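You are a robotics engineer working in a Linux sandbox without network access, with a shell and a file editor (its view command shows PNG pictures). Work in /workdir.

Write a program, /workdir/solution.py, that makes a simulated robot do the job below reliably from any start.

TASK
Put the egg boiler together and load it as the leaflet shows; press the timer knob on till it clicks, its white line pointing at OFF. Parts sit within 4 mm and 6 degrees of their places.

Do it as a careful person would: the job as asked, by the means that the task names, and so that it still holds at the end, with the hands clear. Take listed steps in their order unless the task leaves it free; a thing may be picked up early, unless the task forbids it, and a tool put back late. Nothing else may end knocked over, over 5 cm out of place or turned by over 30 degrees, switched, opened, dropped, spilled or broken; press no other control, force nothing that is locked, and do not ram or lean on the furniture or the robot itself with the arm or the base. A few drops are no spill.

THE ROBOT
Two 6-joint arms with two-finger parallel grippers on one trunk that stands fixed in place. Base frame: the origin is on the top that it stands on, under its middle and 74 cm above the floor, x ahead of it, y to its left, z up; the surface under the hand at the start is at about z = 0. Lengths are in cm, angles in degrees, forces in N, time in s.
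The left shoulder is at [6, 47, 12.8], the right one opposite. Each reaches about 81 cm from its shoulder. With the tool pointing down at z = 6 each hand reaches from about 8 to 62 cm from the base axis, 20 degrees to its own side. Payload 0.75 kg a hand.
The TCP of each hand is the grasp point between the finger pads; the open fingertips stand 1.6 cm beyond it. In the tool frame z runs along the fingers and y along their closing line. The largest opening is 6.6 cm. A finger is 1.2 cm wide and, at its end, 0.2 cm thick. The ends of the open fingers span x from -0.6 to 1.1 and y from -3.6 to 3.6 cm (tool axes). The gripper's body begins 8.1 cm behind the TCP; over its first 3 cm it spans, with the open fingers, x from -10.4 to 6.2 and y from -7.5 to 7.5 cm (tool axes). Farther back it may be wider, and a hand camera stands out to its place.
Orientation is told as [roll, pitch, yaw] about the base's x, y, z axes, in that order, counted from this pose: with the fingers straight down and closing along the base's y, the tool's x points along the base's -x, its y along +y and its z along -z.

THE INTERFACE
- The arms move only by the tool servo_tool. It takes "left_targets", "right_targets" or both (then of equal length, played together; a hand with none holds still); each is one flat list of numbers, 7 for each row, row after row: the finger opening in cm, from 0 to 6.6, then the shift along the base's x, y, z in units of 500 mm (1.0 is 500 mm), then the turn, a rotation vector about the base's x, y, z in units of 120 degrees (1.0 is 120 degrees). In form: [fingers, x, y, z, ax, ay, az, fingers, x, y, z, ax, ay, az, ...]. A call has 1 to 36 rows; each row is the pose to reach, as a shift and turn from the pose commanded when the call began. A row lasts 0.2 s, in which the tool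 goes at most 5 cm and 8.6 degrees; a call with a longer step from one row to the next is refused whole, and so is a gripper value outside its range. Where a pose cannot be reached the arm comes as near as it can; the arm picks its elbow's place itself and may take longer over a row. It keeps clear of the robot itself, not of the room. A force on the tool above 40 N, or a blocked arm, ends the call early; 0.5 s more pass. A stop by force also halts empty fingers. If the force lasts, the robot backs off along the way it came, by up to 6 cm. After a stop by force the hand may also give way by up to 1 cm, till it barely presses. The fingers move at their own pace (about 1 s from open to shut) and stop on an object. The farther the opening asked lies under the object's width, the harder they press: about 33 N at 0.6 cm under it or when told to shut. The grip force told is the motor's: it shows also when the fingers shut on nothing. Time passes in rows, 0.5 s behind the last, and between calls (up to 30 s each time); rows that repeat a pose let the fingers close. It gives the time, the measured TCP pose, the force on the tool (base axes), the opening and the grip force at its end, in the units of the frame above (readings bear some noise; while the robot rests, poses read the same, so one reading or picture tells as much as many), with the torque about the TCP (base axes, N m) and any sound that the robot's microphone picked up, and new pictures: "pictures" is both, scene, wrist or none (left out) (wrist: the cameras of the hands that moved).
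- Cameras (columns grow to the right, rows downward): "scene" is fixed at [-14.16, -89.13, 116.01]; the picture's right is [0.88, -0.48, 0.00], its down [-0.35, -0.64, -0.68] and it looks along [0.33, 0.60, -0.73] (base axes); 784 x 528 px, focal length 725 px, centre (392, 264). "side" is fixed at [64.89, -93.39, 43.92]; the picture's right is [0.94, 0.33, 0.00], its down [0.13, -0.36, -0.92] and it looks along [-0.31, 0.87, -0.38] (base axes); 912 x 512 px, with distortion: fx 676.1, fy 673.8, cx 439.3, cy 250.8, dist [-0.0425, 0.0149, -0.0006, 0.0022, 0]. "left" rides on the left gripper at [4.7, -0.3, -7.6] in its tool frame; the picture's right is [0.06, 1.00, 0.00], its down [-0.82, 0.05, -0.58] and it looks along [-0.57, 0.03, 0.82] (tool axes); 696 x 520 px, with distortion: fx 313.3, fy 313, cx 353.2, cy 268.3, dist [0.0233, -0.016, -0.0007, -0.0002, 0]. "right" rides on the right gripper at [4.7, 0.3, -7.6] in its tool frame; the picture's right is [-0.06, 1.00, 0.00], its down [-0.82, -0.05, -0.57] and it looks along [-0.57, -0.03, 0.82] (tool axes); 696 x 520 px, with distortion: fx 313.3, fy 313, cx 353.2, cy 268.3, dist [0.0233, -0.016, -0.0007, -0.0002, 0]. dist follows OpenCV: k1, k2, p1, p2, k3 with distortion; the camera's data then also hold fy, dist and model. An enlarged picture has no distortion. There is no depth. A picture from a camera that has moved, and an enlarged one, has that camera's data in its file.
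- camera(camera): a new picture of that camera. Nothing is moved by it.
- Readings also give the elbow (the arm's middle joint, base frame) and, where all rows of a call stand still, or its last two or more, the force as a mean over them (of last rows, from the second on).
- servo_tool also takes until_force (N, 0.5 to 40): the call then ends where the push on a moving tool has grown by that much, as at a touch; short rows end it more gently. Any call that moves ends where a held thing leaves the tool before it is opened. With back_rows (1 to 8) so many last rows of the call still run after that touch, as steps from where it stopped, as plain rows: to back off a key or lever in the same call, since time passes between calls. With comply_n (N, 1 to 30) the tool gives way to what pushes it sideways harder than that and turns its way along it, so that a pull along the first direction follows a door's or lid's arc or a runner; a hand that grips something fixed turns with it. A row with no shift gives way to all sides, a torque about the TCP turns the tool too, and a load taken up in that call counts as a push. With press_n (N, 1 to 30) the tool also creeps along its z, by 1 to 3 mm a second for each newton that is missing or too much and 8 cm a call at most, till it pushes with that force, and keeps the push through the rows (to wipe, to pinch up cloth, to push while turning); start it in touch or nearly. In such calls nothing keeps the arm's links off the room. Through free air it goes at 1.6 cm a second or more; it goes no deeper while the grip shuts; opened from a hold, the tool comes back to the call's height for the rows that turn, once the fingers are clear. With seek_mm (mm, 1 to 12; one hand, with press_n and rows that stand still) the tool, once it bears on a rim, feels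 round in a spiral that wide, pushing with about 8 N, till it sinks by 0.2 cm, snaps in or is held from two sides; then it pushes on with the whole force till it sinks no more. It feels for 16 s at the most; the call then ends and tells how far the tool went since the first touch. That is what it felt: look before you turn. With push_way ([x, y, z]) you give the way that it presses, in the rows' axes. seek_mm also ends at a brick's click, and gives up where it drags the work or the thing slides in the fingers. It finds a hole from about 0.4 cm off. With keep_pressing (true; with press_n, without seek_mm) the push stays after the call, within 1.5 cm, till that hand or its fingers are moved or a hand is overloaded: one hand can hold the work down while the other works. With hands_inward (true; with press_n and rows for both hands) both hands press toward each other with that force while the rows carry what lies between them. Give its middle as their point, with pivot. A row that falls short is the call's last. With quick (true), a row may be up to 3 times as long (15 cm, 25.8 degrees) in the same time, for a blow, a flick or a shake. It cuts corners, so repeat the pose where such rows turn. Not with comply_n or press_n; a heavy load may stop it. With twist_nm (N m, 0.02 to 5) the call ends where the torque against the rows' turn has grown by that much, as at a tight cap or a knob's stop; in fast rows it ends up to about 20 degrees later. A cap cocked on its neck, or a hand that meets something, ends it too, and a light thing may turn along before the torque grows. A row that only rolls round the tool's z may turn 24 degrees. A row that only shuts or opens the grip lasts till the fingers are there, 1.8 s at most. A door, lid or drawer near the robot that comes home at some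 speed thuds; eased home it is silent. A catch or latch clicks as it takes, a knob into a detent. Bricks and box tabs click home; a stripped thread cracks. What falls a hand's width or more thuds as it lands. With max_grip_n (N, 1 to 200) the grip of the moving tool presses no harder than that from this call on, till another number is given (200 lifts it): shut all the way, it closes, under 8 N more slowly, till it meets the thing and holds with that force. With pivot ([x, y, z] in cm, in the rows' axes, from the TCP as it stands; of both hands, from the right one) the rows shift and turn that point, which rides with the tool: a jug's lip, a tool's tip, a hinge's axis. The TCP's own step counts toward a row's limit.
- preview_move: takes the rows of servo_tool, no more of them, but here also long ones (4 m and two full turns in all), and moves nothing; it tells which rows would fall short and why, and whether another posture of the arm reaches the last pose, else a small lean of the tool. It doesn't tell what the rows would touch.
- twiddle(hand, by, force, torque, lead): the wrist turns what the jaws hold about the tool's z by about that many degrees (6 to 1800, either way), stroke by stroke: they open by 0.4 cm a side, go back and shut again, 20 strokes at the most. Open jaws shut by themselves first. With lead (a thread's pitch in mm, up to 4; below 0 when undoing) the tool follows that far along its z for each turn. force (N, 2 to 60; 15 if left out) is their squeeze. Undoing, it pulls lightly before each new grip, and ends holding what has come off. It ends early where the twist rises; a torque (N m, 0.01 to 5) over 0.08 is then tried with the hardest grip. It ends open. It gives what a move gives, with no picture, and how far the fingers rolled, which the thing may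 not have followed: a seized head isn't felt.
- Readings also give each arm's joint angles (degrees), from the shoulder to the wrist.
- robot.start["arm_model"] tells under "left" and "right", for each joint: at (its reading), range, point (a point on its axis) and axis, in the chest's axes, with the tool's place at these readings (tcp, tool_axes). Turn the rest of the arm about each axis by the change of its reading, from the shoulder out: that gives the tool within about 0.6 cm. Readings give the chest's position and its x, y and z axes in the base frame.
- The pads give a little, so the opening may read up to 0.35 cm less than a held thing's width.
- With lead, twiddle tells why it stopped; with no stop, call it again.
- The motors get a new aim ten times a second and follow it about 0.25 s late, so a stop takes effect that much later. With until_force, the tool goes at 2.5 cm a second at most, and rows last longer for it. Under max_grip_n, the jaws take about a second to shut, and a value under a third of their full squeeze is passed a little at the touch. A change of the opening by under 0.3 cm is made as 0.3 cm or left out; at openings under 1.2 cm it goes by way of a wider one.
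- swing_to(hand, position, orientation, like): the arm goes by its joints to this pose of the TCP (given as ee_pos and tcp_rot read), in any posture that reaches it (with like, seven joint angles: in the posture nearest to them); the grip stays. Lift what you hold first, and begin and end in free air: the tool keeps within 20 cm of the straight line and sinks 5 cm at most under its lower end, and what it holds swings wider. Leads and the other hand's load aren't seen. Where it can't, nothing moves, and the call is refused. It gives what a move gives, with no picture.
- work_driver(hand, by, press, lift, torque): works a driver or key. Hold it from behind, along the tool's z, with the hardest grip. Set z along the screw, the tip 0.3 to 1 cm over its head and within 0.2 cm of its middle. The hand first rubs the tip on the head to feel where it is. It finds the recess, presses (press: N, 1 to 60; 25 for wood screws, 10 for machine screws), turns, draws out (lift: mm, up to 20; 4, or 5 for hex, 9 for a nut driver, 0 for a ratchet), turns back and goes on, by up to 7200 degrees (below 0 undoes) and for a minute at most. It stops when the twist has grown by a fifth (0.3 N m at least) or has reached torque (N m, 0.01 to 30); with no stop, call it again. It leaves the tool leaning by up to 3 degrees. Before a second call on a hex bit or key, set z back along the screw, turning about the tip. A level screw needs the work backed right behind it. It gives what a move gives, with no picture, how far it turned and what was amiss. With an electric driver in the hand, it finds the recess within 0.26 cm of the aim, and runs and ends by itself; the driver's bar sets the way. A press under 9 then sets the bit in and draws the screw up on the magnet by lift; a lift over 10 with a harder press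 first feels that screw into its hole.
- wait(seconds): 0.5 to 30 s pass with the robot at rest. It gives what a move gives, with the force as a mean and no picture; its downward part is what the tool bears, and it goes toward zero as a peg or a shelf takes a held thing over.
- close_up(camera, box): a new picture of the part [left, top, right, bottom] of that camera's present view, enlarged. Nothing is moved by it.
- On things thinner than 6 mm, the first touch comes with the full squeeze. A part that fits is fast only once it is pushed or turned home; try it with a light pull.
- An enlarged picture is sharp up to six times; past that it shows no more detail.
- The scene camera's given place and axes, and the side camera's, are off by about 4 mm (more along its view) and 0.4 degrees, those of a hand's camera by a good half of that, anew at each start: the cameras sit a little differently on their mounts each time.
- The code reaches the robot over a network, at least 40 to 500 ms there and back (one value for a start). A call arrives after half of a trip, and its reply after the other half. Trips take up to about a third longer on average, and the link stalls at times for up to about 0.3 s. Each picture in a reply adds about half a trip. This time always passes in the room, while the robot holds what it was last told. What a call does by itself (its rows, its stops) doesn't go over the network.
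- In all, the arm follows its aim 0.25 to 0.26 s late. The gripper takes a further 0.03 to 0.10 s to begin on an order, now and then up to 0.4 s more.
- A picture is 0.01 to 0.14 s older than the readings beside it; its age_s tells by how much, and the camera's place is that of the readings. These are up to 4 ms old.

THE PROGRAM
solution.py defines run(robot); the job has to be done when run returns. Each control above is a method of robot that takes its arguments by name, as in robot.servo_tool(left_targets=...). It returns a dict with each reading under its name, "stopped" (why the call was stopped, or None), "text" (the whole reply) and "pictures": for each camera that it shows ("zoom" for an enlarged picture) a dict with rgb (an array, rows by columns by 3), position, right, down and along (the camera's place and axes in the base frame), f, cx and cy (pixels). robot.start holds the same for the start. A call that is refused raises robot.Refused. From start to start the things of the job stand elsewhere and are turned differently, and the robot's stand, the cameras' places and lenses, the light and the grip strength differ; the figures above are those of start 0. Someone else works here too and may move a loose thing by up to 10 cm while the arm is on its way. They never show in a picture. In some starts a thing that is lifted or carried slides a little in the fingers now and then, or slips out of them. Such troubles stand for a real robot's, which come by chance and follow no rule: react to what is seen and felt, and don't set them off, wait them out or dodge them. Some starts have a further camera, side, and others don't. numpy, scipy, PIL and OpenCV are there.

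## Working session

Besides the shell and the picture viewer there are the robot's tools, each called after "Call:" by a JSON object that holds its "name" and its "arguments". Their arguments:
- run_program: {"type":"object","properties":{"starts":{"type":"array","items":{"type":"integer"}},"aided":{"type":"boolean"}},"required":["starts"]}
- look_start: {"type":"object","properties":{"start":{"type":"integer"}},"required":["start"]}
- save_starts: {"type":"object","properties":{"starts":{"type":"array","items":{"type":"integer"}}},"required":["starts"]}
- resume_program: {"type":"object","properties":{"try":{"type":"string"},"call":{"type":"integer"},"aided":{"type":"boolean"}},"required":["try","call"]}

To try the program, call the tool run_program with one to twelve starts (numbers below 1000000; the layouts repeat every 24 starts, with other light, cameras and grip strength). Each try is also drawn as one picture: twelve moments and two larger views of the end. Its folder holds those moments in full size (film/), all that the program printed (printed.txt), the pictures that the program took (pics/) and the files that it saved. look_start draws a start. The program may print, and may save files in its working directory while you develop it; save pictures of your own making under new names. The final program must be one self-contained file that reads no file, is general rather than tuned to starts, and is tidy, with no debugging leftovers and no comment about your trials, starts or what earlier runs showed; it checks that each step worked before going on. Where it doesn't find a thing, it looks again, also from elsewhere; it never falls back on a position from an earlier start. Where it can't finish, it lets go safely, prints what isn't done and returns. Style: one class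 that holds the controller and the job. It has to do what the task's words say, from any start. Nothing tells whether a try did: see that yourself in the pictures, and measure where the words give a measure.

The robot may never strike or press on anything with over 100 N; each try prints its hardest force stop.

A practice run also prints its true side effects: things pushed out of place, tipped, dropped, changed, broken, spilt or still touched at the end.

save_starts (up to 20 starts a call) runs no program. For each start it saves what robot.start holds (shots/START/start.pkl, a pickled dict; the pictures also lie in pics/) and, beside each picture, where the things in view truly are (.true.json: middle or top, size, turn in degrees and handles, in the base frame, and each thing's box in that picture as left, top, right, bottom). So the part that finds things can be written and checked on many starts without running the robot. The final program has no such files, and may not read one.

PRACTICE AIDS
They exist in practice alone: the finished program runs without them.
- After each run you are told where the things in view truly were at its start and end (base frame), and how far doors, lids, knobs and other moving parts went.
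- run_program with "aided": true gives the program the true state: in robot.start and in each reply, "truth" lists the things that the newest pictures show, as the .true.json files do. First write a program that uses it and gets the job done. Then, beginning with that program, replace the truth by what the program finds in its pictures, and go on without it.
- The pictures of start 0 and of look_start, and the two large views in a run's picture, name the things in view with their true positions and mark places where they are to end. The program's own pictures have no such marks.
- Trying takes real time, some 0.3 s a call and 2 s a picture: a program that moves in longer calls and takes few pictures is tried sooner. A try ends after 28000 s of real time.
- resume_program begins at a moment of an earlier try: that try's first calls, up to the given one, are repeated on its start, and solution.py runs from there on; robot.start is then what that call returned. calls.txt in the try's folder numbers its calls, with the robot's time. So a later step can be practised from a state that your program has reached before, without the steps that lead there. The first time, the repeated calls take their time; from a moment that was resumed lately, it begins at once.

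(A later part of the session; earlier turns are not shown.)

```bash
cd /workdir; sed -n 680,1010p core.py; cat dev.py
```

```text
        line = np.concatenate([np.linspace(a, b, 12, endpoint=False) for a, b in zip(waypoints, waypoints[1:])]
                              + [waypoints[-1:]])
        poses = self.chain(hand, line)[-1]
        length = np.r_[0, np.cumsum(np.maximum.reduce([
            norm(np.diff(poses[:, :3, 3], axis=0)) / pace, norm(turn_of(poses[1:] @ inv(poses[:-1]))) / (6 * DEG),
            np.abs(np.diff(line, axis=0)).max(1) / (9 * DEG)]) + 1e-9)]
        count = int(length[-1]) + (3 if length[-1] > 1 else 1)
        speed = np.minimum(1, np.minimum(np.arange(1, count + 1), np.arange(count, 0, -1)) / 3 + .1)
        marks = np.cumsum(speed) / speed.sum() * length[-1]
        return np.transpose([np.interp(marks, length, column) for column in line.T])

    def straight(self, hand, start, end):
        """Joint waypoints along a straight line of the tool."""
        share = np.linspace(0, 1, 7)[:, None]
        poses = rigid(turn=share * turn_of(end @ inv(start))) @ start
        poses[:, :3, 3] = start[:3, 3] + share * (end - start)[:3, 3]
        return self.solve(hand, poses)

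    def viewpoint(self, hand, target, span, slant=0., swing=0.):
        """The tool pose that shows the target from `span` away in the part of the picture that the
        fingers leave free, as near as may be to this slant from upright and swing from the arm's heading."""
        heading = np.arctan2(*(target - self.shoulder[hand])[1::-1])
        slants, swings = (a.ravel() for a in np.meshgrid(np.arange(0, 76, 5) * DEG, np.arange(-90, 91, 15) * DEG))
        poses = (rigid(target) @ about(2, heading + swings) @ about(1, np.pi - slants) @ along(2, -span)
                 @ about(1, 15 * DEG) @ rigid(-self.local[hand + " camera"][:3, 3]))
        cost = self.strain(hand, poses) + 3 * np.abs(slants - slant) + np.abs(swings - swing)
        return poses[cost.argmin()]

    def clearance(self, points, ignore=()):
        """The distance from points to the nearest thing that stands on the table, up to 3 cm."""
        x, y, z = np.moveaxis(points, -1, 0)
        gap = np.minimum(3, np.maximum(.8 * (55.5 + .72 * z - x), np.abs(y) - 30))  # the leaflet's room
        gap = np.minimum(gap, np.hypot(x, y) - 7)  # the trunk
        for shoulder in self.shoulder.values():
            span = norm(points[..., :2] - shoulder[:2])
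            gap = np.minimum(gap, np.minimum(span - 4.5, np.maximum(span - 6.6, z - 8.2)))
        for name in self.known():
            model = SHAPES[kind_of(name)]
            if name not in ignore and self.parent[name] not in HANDS:
                near = norm(points - self.middle(name)) < model["radius"] + 3
                if near.any():
                    local, own = moved(inv(self.pose(name)), points[near]), 3
                    for body in model["solids"]:
                        if body["kind"] != "mark":
                            own = (np.maximum(own, -distance(body, local)) if body["kind"] == "hole"
                                   else np.minimum(own, distance(body, local)))
                    gap[near] = np.minimum(gap[near], own)
        return gap

    def room(self, poses, opening, ignore=()):
        """The gripper's clearance at these tool poses. Only its fingertips may come near the boards."""
        cloud = gripper_cloud(opening)
        points = moved(poses, cloud)
        floor = np.interp(cloud[:, 2], (-3, 0), (2.4, BOARD - .5))
        return np.minimum(self.clearance(points, ignore), points[..., 2] - floor).min(-1)

    def held(self, hand):
        return next((name for name in self.known() if self.parent[name] == hand), None)

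    def travel(self, hand, T, pace=4):
        """Go to a pose by the joints, rising on the way as far as is needed to clear everything."""
        ends = np.array([self.joints[hand], self.solve(hand, T)])
        load, best = self.held(hand), (-np.inf, None)
        for lifts in sorted(((a, b) for a in (0, 3, 7, 12, 20) for b in (0, 3, 7, 12, 20)), key=sum):
            raised = self.solve(hand, along(2, lifts) @ self.chain(hand, ends + self.offset[hand])[-1] @ self.local[hand])
            waypoints = np.array([ends[0], *np.clip(raised, *self.limits.T)[np.array(lifts) > 0], ends[1]])
            line = np.r_[ends[:1], self.paced(hand, waypoints, 1.5)]
            poses = self.chain(hand, line + self.offset[hand])[-1] @ self.local[hand]
            gaps = self.room(poses, self.opening[hand])
            if load:
                points = moved(poses @ self.local[load], SHAPES[kind_of(load)]["hull"])
                gaps = np.minimum(gaps, np.minimum(self.clearance(points), points[..., 2] - 1.5).min(1))
            from_ends = norm(poses[:, None, :3, 3] - poses[[0, -1], :3, 3])
            spare = (gaps - np.minimum(2, (np.minimum(gaps[[0, -1]], 1) - .2 + .25 * from_ends).min(1))).min()
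            if spare > best[0] + .05:
                best = spare, waypoints
            if spare >= 0:
                break
        return self.follow(hand, self.paced(hand, best[1], pace), rest=2)

    def glide(self, hand, T, tolerance=.12, tries=4, pace=1.2):
        """Go straight to a pose, and correct what is left until the tool is within the tolerance."""
        for _ in range(tries):
            if not self.follow(hand, self.paced(hand, self.straight(hand, self.pose(hand), T), pace)):
                return False
            if self.miss(hand, T) < tolerance:
                break
        return True

    def miss(self, hand, T):
        """How far the fingers, or the middle of what they hold, are from where they would be at T."""
        load = self.held(hand)
        point = self.local[load][:, 3] if load else np.array([0, 0, 1, 1])
        return norm(((self.pose(hand) - T) @ point)[:3] * (1, 1, .5))

    def fingers(self, hand, opening, force=200):
        self.opening[hand] = opening
        self.follow(hand, [self.joints[hand]], rest=2, max_grip_n=force)
        return self.reading[hand + "_gripper_width"]

    def park(self, hand):
        side = np.sign(self.shoulder[hand][1])
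        T = rigid(self.shoulder[hand] + (20, -4 * side, 15)) @ about(2, -.2 * side) @ about(1, np.pi)
        if self.miss(hand, T) > 3:
            self.travel(hand, T)

    # ------------------------------------------------------------ planning

    def places(self, name):
        """The free places for the part. The farthest from the arm comes first, as it is filled first."""
        support, places = SEATS[kind_of(name)]
        alike = [n for n in self.known() if kind_of(n) == kind_of(name)]
        source = np.mean([self.middle(n) for n in alike if n == name or n not in self.done], axis=0)
        shoulder = min(self.shoulder.values(), key=lambda s: norm(s - source))
        return sorted((p for p in moved(self.pose(support), np.array(places, float))
                       if all(norm(p - self.pose(n)[:3, 3]) > 2 for n in alike if n != name)),
                      key=lambda p: -norm(p - shoulder))

    def seats(self, name, place):
        """The poses in which the part may end at that place."""
        turns = SHAPES[kind_of(name)]["turns"] or 36
        poses = self.pose("base") @ about(2, np.arange(turns) * 2 * np.pi / turns)
        poses[:, :3, 3] = place
        return poses

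    def stops(self, name):
        """Poses in which the part can be set down to be gripped anew: an egg leaning in a hole of its
        rack, the knob turned round where it stands or on the cup rack."""
        T, turns = self.pose(name), about(2, np.arange(0, 360, 20) * DEG)
        if kind_of(name) == "egg":
            leans = np.arange(25 * DEG, max(lean_of(T) - 15 * DEG, 26 * DEG), 20 * DEG)
            tilted = along(2, -.65) @ turns[:, None] @ about(1, -leans) @ along(2, .65) @ about(2, -np.arctan2(T[2, 1], T[2, 0]))
            return (rigid(self.places(name))[:, None, None] @ tilted).reshape(-1, 4, 4)
        spots = [T[:3, 3]]
        if name == "knob" and "cup rack" in self.local:
            spots += list(moved(self.pose("cup rack"), np.array([(4.3, 0, .4), (-4.3, 0, .4)])))
        return (rigid(spots)[:, None] @ turns).reshape(-1, 4, 4)

    def grasps(self, name, T):
        """Tool poses in the frame of a part that rests at T, and how much each is disliked."""
        grip = GRIPS[kind_of(name)]
        level = np.arctan2(T[2, 1], T[2, 0]) if kind_of(name) == "egg" else 0
        leans = np.linspace(-1, 1, 25)
        swing, lean, side = (a.ravel() for a in np.meshgrid(
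            level + np.arange(0, 360, 10) * DEG, leans * (1 + np.abs(leans)) / 2 * grip.lean * DEG,
            np.unique([grip.r, -grip.r])))
        poses = (about(2, swing) @ along(1, side) @ along(2, grip.z) @ about(1, np.pi - lean)
                 @ rigid((-.35, 0, grip.reach - 1.6)))
        slope = (T @ poses)[:, 2, 1]
        keep = np.abs(slope) < .2
        return poses[keep], (lean ** 2 + 15 * slope ** 2)[keep]

    def plan(self, name, T, goals, hands=HANDS, grasps=None):
        """The best (cost, hand, grasp, goal) that takes the part from T to one of the goals, or None.
        With `grasps` given, the part is in the hand already."""
        grip, best = GRIPS[kind_of(name)], (20, None)
        grasps, dislike = (grasps, np.zeros(1)) if T is None else self.grasps(name, T)

        def crowding(pose, opening):
            key = opening, (pose * 50).round().astype(int).tobytes()
            if key not in self.gaps:
                gap = self.room(pose, grip.width, [name])
                if gap > .1:
                    gap = min(gap, self.room(pose @ along(2, [0, -2, -5]), opening, [name]).min())
                self.gaps[key] = 4 * max(1 - gap, 0) ** 2 if gap > .1 else np.inf
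            return self.gaps[key]

        for hand in hands:
            places = goals[:, None] @ grasps
            cost = dislike + self.strain(hand, places) + .3 * (
                self.strain(hand, along(2, grip.above) @ places) + self.strain(hand, places @ along(2, -4)))
            if T is not None:
                picks = T @ grasps
                cost = cost + self.strain(hand, picks) + .3 * (
                    self.strain(hand, along(2, 3) @ picks) + self.strain(hand, picks @ along(2, -6)))
            for goal, grasp in zip(*np.unravel_index(np.argsort(cost, axis=None), cost.shape)):
                total = cost[goal, grasp]
                if total >= best[0]:
                    break
                if T is not None:
                    total += crowding(picks[grasp], grip.come)
                if total < best[0]:
                    total += crowding(places[goal, grasp], grip.go)
                if total < best[0]:
                    best = total, hand, grasps[grasp], goals[goal]
        return best if best[1] else None

    def route(self, name):
        """The next move for the part: (hand, grasp, goal), with no goal where it goes straight to its seat."""
        seats, self.gaps = self.seats(name, self.places(name)[0]), {}
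        direct = self.plan(name, self.pose(name), seats)
        best = (direct[0], *direct[1:3], None) if direct else (np.inf,)
        stops, weighed = self.stops(name), 0
        while best[0] > 4 and weighed < 5 and len(stops):
            first = self.plan(name, self.pose(name), stops)
            if not first:
                break
            second = self.plan(name, first[3], seats)
            stops = stops[norm((stops - first[3]).reshape(-1, 16)) > 1e-6]
            weighed += bool(second)
            if second and first[0] + second[0] + 2 < best[0]:
                best = first[0] + second[0] + 2, *first[1:]
        if len(best) == 1:
            raise RuntimeError(f"no grasp brings the {name} to its place")
        return best[1:]

    # ------------------------------------------------------------ the job

    def scan(self, camera):
        """Track the known parts in a whole picture, and search it for the others."""
        view = self.picture(camera)
        for name in sorted(PARTS, key=lambda n: (n not in self.local, "rack" not in n)):
            if name in self.local:
                self.track(view, name)
            else:
                self.discover(view, name)

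    def survey(self):
        """Look the table over with both hands, which also calibrates them."""
        for hand in HANDS:
            self.park(hand)
        for hand in HANDS:
            side = np.sign(self.shoulder[hand][1])
            for x, y, slant, swing in ((27, 22, 5, 0), (23, 38, 0, 45), (46, 36, 15, -45), (44, 16, 25, 0), (35, 0, 25, 15)):
                self.travel(hand, self.viewpoint(hand, np.array([x, y * side, 0]), 38, slant * DEG, swing * side * DEG))
                if x == 27:
                    self.find_fingers(hand)
                self.scan(hand)
            self.park(hand)

    def pick(self, name, hand, grasp):
        """Take the part up with this grasp and learn how it lies in the fingers."""
        grip = GRIPS[kind_of(name)]
        self.opening[hand] = 6.6
        self.travel(hand, self.pose(name) @ grasp @ along(2, -6))
        for back in (2.5, 0):
            self.loosen(name, 1 * DEG, .1)
            if not self.look(hand, name):
                raise RuntimeError(f"the {name} is not where it was")
            self.opening[hand] = grip.come
            self.glide(hand, self.pose(name) @ grasp @ along(2, -back), .3 if back else .12)
        width = self.fingers(hand, 0, grip.force)
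        if abs(width - grip.width) > .5:
            raise RuntimeError(f"the fingers missed the {name}")
        T = self.pose(name)
        T = self.pose(hand) @ along(1, -(inv(self.pose(hand)) @ T @ grasp)[1, 3]) @ inv(self.pose(hand)) @ T
        self.put(name, T, hand, 3 * DEG, .15, grasp[:3, 3])
        self.glide(hand, along(2, 3) @ self.pose(hand), 1)
        self.look(hand, name)

    def place(self, name, hand, stop=None):
        """Carry the held part to its seat, or to a stop on the way there, and let go of it."""
        grip, support = GRIPS[kind_of(name)], SEATS[kind_of(name)][0]
        goals, self.gaps = self.seats(name, self.places(name)[0]) if stop is None else stop[None], {}
        plan = self.plan(name, None, goals, [hand], inv(self.local[name])[None])
        if not plan:
            raise RuntimeError(f"the {name} cannot be brought to its place")
        seat = inv(self.pose(support)) @ plan[3]

        def aim(height):
            return along(2, height) @ self.pose(support) @ seat @ inv(self.local[name])

        self.travel(hand, aim(grip.above), 3)
        for height in (grip.enters, 0):
            self.loosen(name, 1 * DEG, .05)
            self.look(hand, *{"base": 0, support: 0}, name)
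            self.glide(hand, aim(height), .1, 4 if height else 1, .6)
        if name == "knob" and stop is None:
            self.press(hand)
        self.look(hand, *{"base": 0, support: 0}, name)
        self.fingers(hand, grip.go)
        self.put(name, self.pose(support) @ seat, support, 2 * DEG, (.2, .2, .1))
        self.glide(hand, self.pose(hand) @ along(2, -4), 1)
        self.fingers(hand, 6.6)
        self.look(hand, *{"base": 0, support: 0}, name)

    def press(self, hand):
        self.follow(hand, [self.joints[hand]] * 15, press_n=20, push_way=[0, 0, -1])

    def install(self, name):
        for _ in range(3):
            hand, grasp, stop = self.route(name)
            self.park(HANDS[hand == "left"])
            self.pick(name, hand, grasp)
            self.place(name, hand, stop)
            if stop is None:
                break
        self.done.append(name)

    def next_part(self):
        """The leaflet's next part; of the eggs, those that lie come first, while there is room to raise them."""
        left = [name for name in PARTS[1:] if name not in self.done]
        alike = [name for name in left if kind_of(name) == kind_of(left[0]) and name in self.local]
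        return max(alike, key=lambda n: 50 * (lean_of(self.pose(n)) > .3) - norm(self.middle(n) - self.middle("base")),
                   default=left[0])

    def assemble(self):
        while len(self.done) < len(PARTS) - 1:
            self.install(self.next_part())
        for hand in HANDS:
            self.park(hand)

    def run(self):
        self.survey()
        self.assemble()


def run(robot):
    EggBoilerJob(robot).run()
import sys, os, pickle, time, traceback
sys.path.insert(0,'/workdir')
from core import *
import core
np.set_printoptions(suppress=True,precision=2,linewidth=170)
NAMES={'egg boiler base':'base','water dish':'dish','red egg rack':'egg rack','white cup rack':'cup rack','poaching cup':'cup','timer knob':'knob','steam ring':'ring','boiler lid':'lid','white egg':'egg'}
def truth_mid(t):
    return np.array(t['centre'],float)
class Rec:
    """records replies (pictures by index) so that a run can be replayed offline"""
    def __init__(s,robot): s._r=robot; s.start=robot.start; s.Refused=robot.Refused; s.calls=[]; s.nz=0; s.truth=robot.start.get('truth'); s.t={}; s.alltruth={}
    def __getattr__(s,k):
        f=getattr(s._r,k)
        def g(**kw):
            t=time.time(); r=f(**kw); s.t[k]=s.t.get(k,0)+time.time()-t
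            d={a:b for a,b in r.items() if a!='pictures'}; d['pictures']={a:{x:y for x,y in p.items() if x!='rgb'} for a,p in r.get('pictures',{}).items()}
            if 'zoom' in d['pictures']: d['nz']=s.nz; s.nz+=1
            if r.get('truth'): s.truth=r['truth']; s.alltruth.update({(t['name'],tuple(np.round(t['centre']))):t for t in s.truth})
            s.calls.append((k,kw,d)); return r
        return g
class Dev(EggBoilerJob):
    depth=0; fits=None; keep=True
    def __init__(s,robot):
        s.fits=[]; super().__init__(robot)
    def log(s,*a): print('[%d z%d]'%(len(s.robot.calls)+getattr(s.robot,'base',0),s.robot.nz-1),*a)
    def state(s): return dict(snap=s.snapshot(),joints=dict(s.joints),reading={k:v for k,v in s.reading.items() if k not in('pictures','text','arm_model')})
    def err(s,name):
        if not s.robot.truth or name not in s.local or name in HANDS: return ''
        m=s.middle(name); c=[t for t in s.robot.truth if NAMES.get(t['name'])==kind_of(name)]
        if not c: return 'no truth'
        t=min(c,key=lambda t:norm(truth_mid(t)-m)); T=s.pose(name); tilt=np.degrees(np.arccos(np.clip(T[2,2],-1,1)))
        if name=='cup rack': m=moved(T,np.array([[0,0,2.3]]))[0]
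        if name=='knob': m=moved(T,np.array([[0,0,.9]]))[0]
        if name=='base': m=moved(T,np.array([[2.5,0,3.9]]))[0]
        if kind_of(name)=='cup': m=moved(T,np.array([[0,0,1.4]]))[0]
        o='err %s tilt %.1f/%s'%(m-truth_mid(t),tilt,t['tilt']); n=SHAPES[kind_of(name)]['turns']
        if n: p=360/n; o+=' yaw %.1f'%((np.degrees(np.arctan2(T[1,0],T[0,0]))-(t['yaw']-90)+p/2)%p-p/2)
        return o
    def picture(s,*a,**k):
        v=super().picture(*a,**k)
        if v: v['nz']=s.robot.nz-1
        return v
    def fit(s,view,name,edge=None):
        r=super().fit(view,name,edge); s.sup=r; s.sups=getattr(s,'sups',[])+[r and round(float(r),2)]
        return r
    def rec(s,op,view,name,pre,res,**k):
        if s.keep:
            pre['snap']=pre['snap'][:3]+(pre['snap'][3],)
            s.fits.append(dict(op=op,view={a:b for a,b in view.items() if a not in('image',)},name=name,pre=pre,post=s.snapshot()[:3],res=res,sups=s.sups,truth=s.robot.truth,**k))
    def track(s,view,name):
        pre=s.state(); s.sups=[]; r=super().track(view,name)
        if r is not None: s.log('track',view['frame'][:5],name,r,s.sups,s.err(name)); s.rec('track',view,name,pre,r)
        return r
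    def find(s,view,name,*a,**k):
        pre=s.state(); s.sups=[]; r=super().find(view,name,*a,**k)
        if r or s.sups and max(x or 0 for x in s.sups)>.3: s.log('find',view['frame'][:5],name,r,s.sups,s.err(name))
        s.rec('find',view,name,pre,r,args=a)
        return r
    def find_fingers(s,hand):
        T=s.local[hand+' camera']; r=super().find_fingers(hand); D=s.local[hand+' camera']
        s.log('fingers',hand,r,round(s.sup,2),D[:3,3]-T[:3,3],np.degrees(turn_of(D@inv(T)))); return r
    def rel(s,name,ref='base'):
        D=inv(s.pose(ref))@s.pose(name); return '%s in %s %s turn %s'%(name,ref,D[:3,3],np.degrees(turn_of(D)) if SHAPES[kind_of(name)]['turns'] else D[:2,2]*57.3)
    def follow(s,hand,path,*a,**k):
        r=super().follow(hand,path,*a,**k)
        if not r or k.get('press_n') or 'click' in s.reading['text'] or 'thud' in s.reading['text']: s.log('FOLLOW',r,s.reading['stopped'],[l for l in s.reading['text'].split('\n') if not l.startswith(('left_','right_','chest','clock','truth'))])
        return r
    def glide(s,hand,T,*a,**k):
        s.misses=[]; r=super().glide(hand,T,*a,**k); D=T@inv(s.pose(hand))
        s.log('glide',a,np.array(s.misses),'left',(T-s.pose(hand))[:3,3],np.degrees(turn_of(D)),'F',s.reading[hand+'_force']); return r
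    def miss(s,hand,T):
        r=super().miss(hand,T); s.misses=getattr(s,'misses',[])+[r]; return r
    def travel(s,hand,T,*a,**k):
        t=s.reading['clock']; r=super().travel(hand,T,*a,**k); s.log('travel',hand,T[:3,3],'q',np.degrees(s.joints[hand]).round(),'miss',(T-s.pose(hand))[:3,3],'%.1fs'%(s.reading['clock']-t)); return r
    def fingers(s,hand,*a,**k):
        r=super().fingers(hand,*a,**k); s.log('fingers',a,r,s.reading[hand+'_finger_force']); return r
    def route(s,name):
        r=super().route(name); A=s.pose(name)@r[1]; s.grasp=r[1]; s.log('ROUTE',name,r[0],'z',A[:3,2],'y',A[:3,1],'stop' if r[2] is not None else '',s.middle(name)); return r
    def look(s,camera,*names,**k):
        r=super().look(camera,*names,**k); n=names[-1]
        if n in s.local and s.parent[n] in HANDS:
            D=s.local[n]@s.grasp; s.log('  in hand: shift',D[:3,3],'turn',np.degrees(turn_of(D)),'|',s.rel(n))
        elif n in s.local and s.parent[n]: s.log('  placed:',s.rel(n))
        return r
    def survey(s):
        super().survey()
        for n in PARTS:
            if n not in s.local:
                s.log('MISSING',n)
                for t in s.robot.alltruth.values():
                    if NAMES.get(t['name'])==kind_of(n) and all(norm(s.middle(m)-t['centre'])>2.5 for m in s.known()):
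                        s.put_loose(n,rigid(t['centre'])@along(2,-t['size'][2]/2*(kind_of(n)!='egg'))@about(2,(t['yaw']-90)*DEG)); break
    def install(s,name):
        d={k:v for k,v in s.__dict__.items() if k not in('robot','fits')}; d['reading']={k:v for k,v in s.reading.items() if k!='pictures'}
        n=len(s.robot.calls)+s.robot.base
        if CK: pickle.dump(d,open('ck_%d.pkl'%n,'wb'))
        s.log('INSTALL',name,'call',n,'clock',s.reading['clock']); return super().install(name)
CK=True
def go(robot,cls=Dev,main=None,resume=None):
    rec=Rec(robot); t=time.time(); rec.base=0
    if resume:
        import glob
        d=glob.glob('/workdir/runs/%03d_*'%resume[0])[0]; job=cls.__new__(cls); job.__dict__.update(pickle.load(open(d+'/ck_%d.pkl'%resume[1],'rb'))); job.robot=rec; job.fits=[]; rec.base=resume[1]
        rec.start=pickle.load(open(d+'/rec.pkl','rb'))['start']; job.note(robot.start) if 'left_ee_pos' in robot.start else 0
        main=main or cls.assemble
    else: job=cls(rec)
    try: (main or cls.run)(job)
    except Exception: traceback.print_exc(file=sys.stdout)
    print('offsets',{h:np.degrees(job.offset[h]) for h in HANDS})
    st=rec.start
    pickle.dump(dict(start=st,calls=rec.calls,fits=job.fits,end=job.state()),open('rec.pkl','wb'))
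    print('real %.0f s'%(time.time()-t),{k:round(v) for k,v in rec.t.items()})
    print(' '*2000)
```

```bash
cd /workdir; cat rep.py truth.py t2.py mont.py; ls runs shots start0/pics; ls runs/009_start12 runs/009_start12/film
```

```text
"""offline replay / overlay helpers"""
import sys, glob, pickle, json, os
sys.path.insert(0,'/workdir')
from core import *
import dev, core
from PIL import Image
from mont import mont
class Fake:
    class Refused(Exception): pass
    def __init__(s,start): s.start=start; s.calls=[]; s.nz=0; s.truth=start.get('truth')
def rundir(r):
    return r if os.path.isdir(str(r)) else glob.glob('/workdir/runs/%03d_*'%int(r))[0]
class Run:
    def __init__(s,r,cls=None):
        s.dir=rundir(r); s.d=pickle.load(open(s.dir+'/rec.pkl','rb')); s.fits=s.d['fits']; s.calls=s.d['calls']
        s.zooms=sorted(glob.glob(s.dir+'/pics/*zoom.png'),key=lambda p:int(os.path.basename(p).split('_')[0]))
        s.job=(cls or dev.Dev)(Fake(s.d['start'])); s.job.keep=False
    def rgb(s,nz): return np.array(Image.open(s.zooms[nz]).convert('RGB'))
    def view(s,f):
        v=dict(f['view']); v['image']=cv2.GaussianBlur(s.rgb(v['nz']).astype(np.float32),(0,0),1); return v
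    def set(s,f,post=False,keep=False):
        j=s.job; p=f['pre'] if 'pre' in f else f
        if not keep: j.restore(p['snap'])
        j.joints=dict(p['joints']); j.reading=p['reading']; j.robot.truth=f.get('truth'); j.robot.nz=f['view']['nz']+1 if 'view' in f else 0
        for k,v in p.get('more',{}).items(): setattr(j,k,v)
        if post: j.parent,j.local,j.offset=(dict(x) for x in f['post'])
        return j
    def sel(s,nz=None,name=None,op=None):
        return [f for f in s.fits if (nz is None or f['view']['nz']==nz) and (name is None or f['name']==name) and (op is None or f['op']==op)]
def draw(job,view,rgb,names=None,k=2,edges=None,grip=False):
    im=cv2.resize(rgb,None,fx=k,fy=k,interpolation=cv2.INTER_CUBIC)
    def dots(px,c):
        for p in px: cv2.circle(im,tuple(((p+.5)*k*16-8).astype(int)),14,c,-1,cv2.LINE_AA,4)
    for n in (job.known() if names is None else names):
        if n not in job.local: continue
        e=job.outline(view,n,job.pose(n))
        if e.shape[1]: dots(job.project(view,moved(job.pose(n),e[0]))[0],(0,255,255) if n!='base' else (255,0,255))
    for pts in edges or []: dots(job.project(view,pts)[0],(255,255,0))
    if grip:
        h=view['frame'].split()[0]
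        for b in gripper_blocks(job.reading[h+'_gripper_width'])[:4]:
            px=job.project(view,moved(job.pose(h),b))[0]; H=px[ConvexHull(px).vertices]
            cv2.polylines(im,[((H+.5)*k).astype(np.int32)],True,(255,128,0),1)
    return im
def save(ims,cols=2,out='/workdir/view/a.png',labels=None,width=1600):
    h=max(i.shape[0] for i in ims); w=max(i.shape[1] for i in ims); rows=-(-len(ims)//cols)
    M=np.zeros((rows*h,cols*w,3),np.uint8)
    for i,im in enumerate(ims):
        M[i//cols*h:i//cols*h+im.shape[0],i%cols*w:i%cols*w+im.shape[1]]=im
    s=min(1,width/M.shape[1]); M=cv2.resize(M,None,fx=s,fy=s,interpolation=cv2.INTER_AREA)
    for i,l in enumerate(labels or []): cv2.putText(M,str(l),(int(i%cols*w*s)+4,int(i//cols*h*s)+16),0,.55,(255,255,0),1,cv2.LINE_AA)
    Image.fromarray(M).save(out)
if __name__=='__main__':
    # rep.py RUN cols nz nz ... : overlays of the state after the last fit on each zoom
    R=Run(sys.argv[1]); ims=[]; L=[]
    for nz in sys.argv[3:]:
        pre=nz.endswith('p'); nz=int(nz.rstrip('p')); fs=R.sel(nz)
        if not fs: ims.append(cv2.resize(R.rgb(nz),None,fx=2,fy=2)); L.append('z%d'%nz); continue
        f=fs[0 if pre else -1]; j=R.set(f,post=not pre); ims.append(draw(j,R.view(f),R.rgb(nz))); L.append('z%d %s %s'%(nz,f['view']['frame'][:5],[(g['name'],g['res']) for g in fs][:4]))
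    save(ims,int(sys.argv[2]),labels=L)
import glob,json,pickle
from core import *
import dev
def things(s):
    T={}
    for f in glob.glob(f'/workdir/shots/{s}/pics/*.true.json'):
        d=json.load(open(f)); d=d if isinstance(d,list) else d.get('things',d)
        for t in d: T[(t['name'],tuple(t['centre']))]=t
    return list(T.values())
def truejob(s,cls=EggBoilerJob,eggaz=0):
    class R: start=pickle.load(open(f'/workdir/shots/{s}/start.pkl','rb')); calls=[]; nz=0; truth=None
    j=cls(R); cnt={}
    for t in things(s):
        k=dev.NAMES.get(t['name'])
        if not k: continue
        cnt[k]=cnt.get(k,0)+1; n=k+' %d'%cnt[k] if k in('egg','cup') else k
        T=rigid(t['centre'])@about(2,(t['yaw']-90)*DEG)
        if k=='egg': T=T@about(2,eggaz)@about(1,t['tilt']*DEG)
        else: T=T@along(2,-t['size'][2]/2)
        if k=='base': T=T@along(0,-2.5)
        j.put(n,T,None,.01,.1)
    return j
from truth import *
import time,sys
f=lambda T:round(np.degrees(np.arccos(min(1,-T[2,2]))))
az=float(sys.argv[1])*DEG
for s in map(int,sys.argv[2:]):
    j=truejob(s,eggaz=az); out=[]
    eggs=sorted([n for n in j.known() if kind_of(n)=='egg'],key=lambda n:j.pose(n)[2,2])
    for n in PARTS[1:4]+eggs+PARTS[8:]:
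        if n not in j.local:
            out.append(n+' unseen'); j.put(n,rigid((30,20,1)),None,.01,.1); j.put(n,j.seats(n,j.places(n)[0])[0],None,.01,.1); j.done.append(n); continue
        o=n
        for k in range(4):
            t=time.time()
            try: h,G,goal=j.route(n)
            except RuntimeError: o+=' NONE'; break
            p=j.plan(n,j.pose(n),j.seats(n,j.places(n)[0]) if goal is None else goal[None])
            o+=' %s %.1f %d>%d'%(h[0],p[0],f(j.pose(n)@p[2]),f(p[3]@p[2]))+(' (%.0fs)'%(time.time()-t) if time.time()-t>3 else '')
            if goal is None: break
            j.put(n,goal,None,.01,.1); o+=' STOP'
        out.append(o)
        j.put(n,j.seats(n,j.places(n)[0])[0],None,.01,.1); j.done.append(n)
    print(s,' | '.join(out),flush=True)
import sys, cv2, numpy as np
def mont(files, out, cols=3, scale=1.0, labels=None):
    ims=[]
    for i,f in enumerate(files):
        im=cv2.imread(f) if isinstance(f,str) else f
        if im is None: im=np.zeros((100,100,3),np.uint8)
        im=cv2.resize(im,None,fx=scale,fy=scale,interpolation=cv2.INTER_AREA if scale<1 else cv2.INTER_CUBIC)
        t=labels[i] if labels else (f[-28:] if isinstance(f,str) else str(i))
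        cv2.putText(im,t,(4,16),0,0.5,(0,255,255),1)
        ims.append(im)
    h=max(i.shape[0] for i in ims); w=max(i.shape[1] for i in ims)
    rows=(len(ims)+cols-1)//cols
    M=np.zeros((rows*h,cols*w,3),np.uint8)
    for k,im in enumerate(ims):
        M[(k//cols)*h:(k//cols)*h+im.shape[0],(k%cols)*w:(k%cols)*w+im.shape[1]]=im
    cv2.imwrite(out,M)
if __name__=='__main__':
    mont(sys.argv[4:],sys.argv[1],int(sys.argv[2]),float(sys.argv[3]))
runs:
003_start1
004_start0
005_start14
006_start0
007_start0
008_start12
009_start12
010_start12

shots:
0
1
10
11
12
13
14
15
16
17
18
19
2
20
21
22
23
3
4
5
6
7
8
9

start0/pics:
000_left.json
000_left.png
000_right.json
000_right.png
000_scene.json
000_scene.png
000_side.json
000_side.png
runs/009_start12:
calls.txt
ck_112.pkl
ck_39.pkl
ck_66.pkl
ck_88.pkl
film
film.png
pics
printed.txt
rec.pkl
solution.py

runs/009_start12/film:
00_0s.png
01_12s.png
02_28s.png
03_42s.png
04_56s.png
05_75s.png
06_86s.png
07_109s.png
08_124s.png
09_140s.png
10_168s.png
11_185s.png
```

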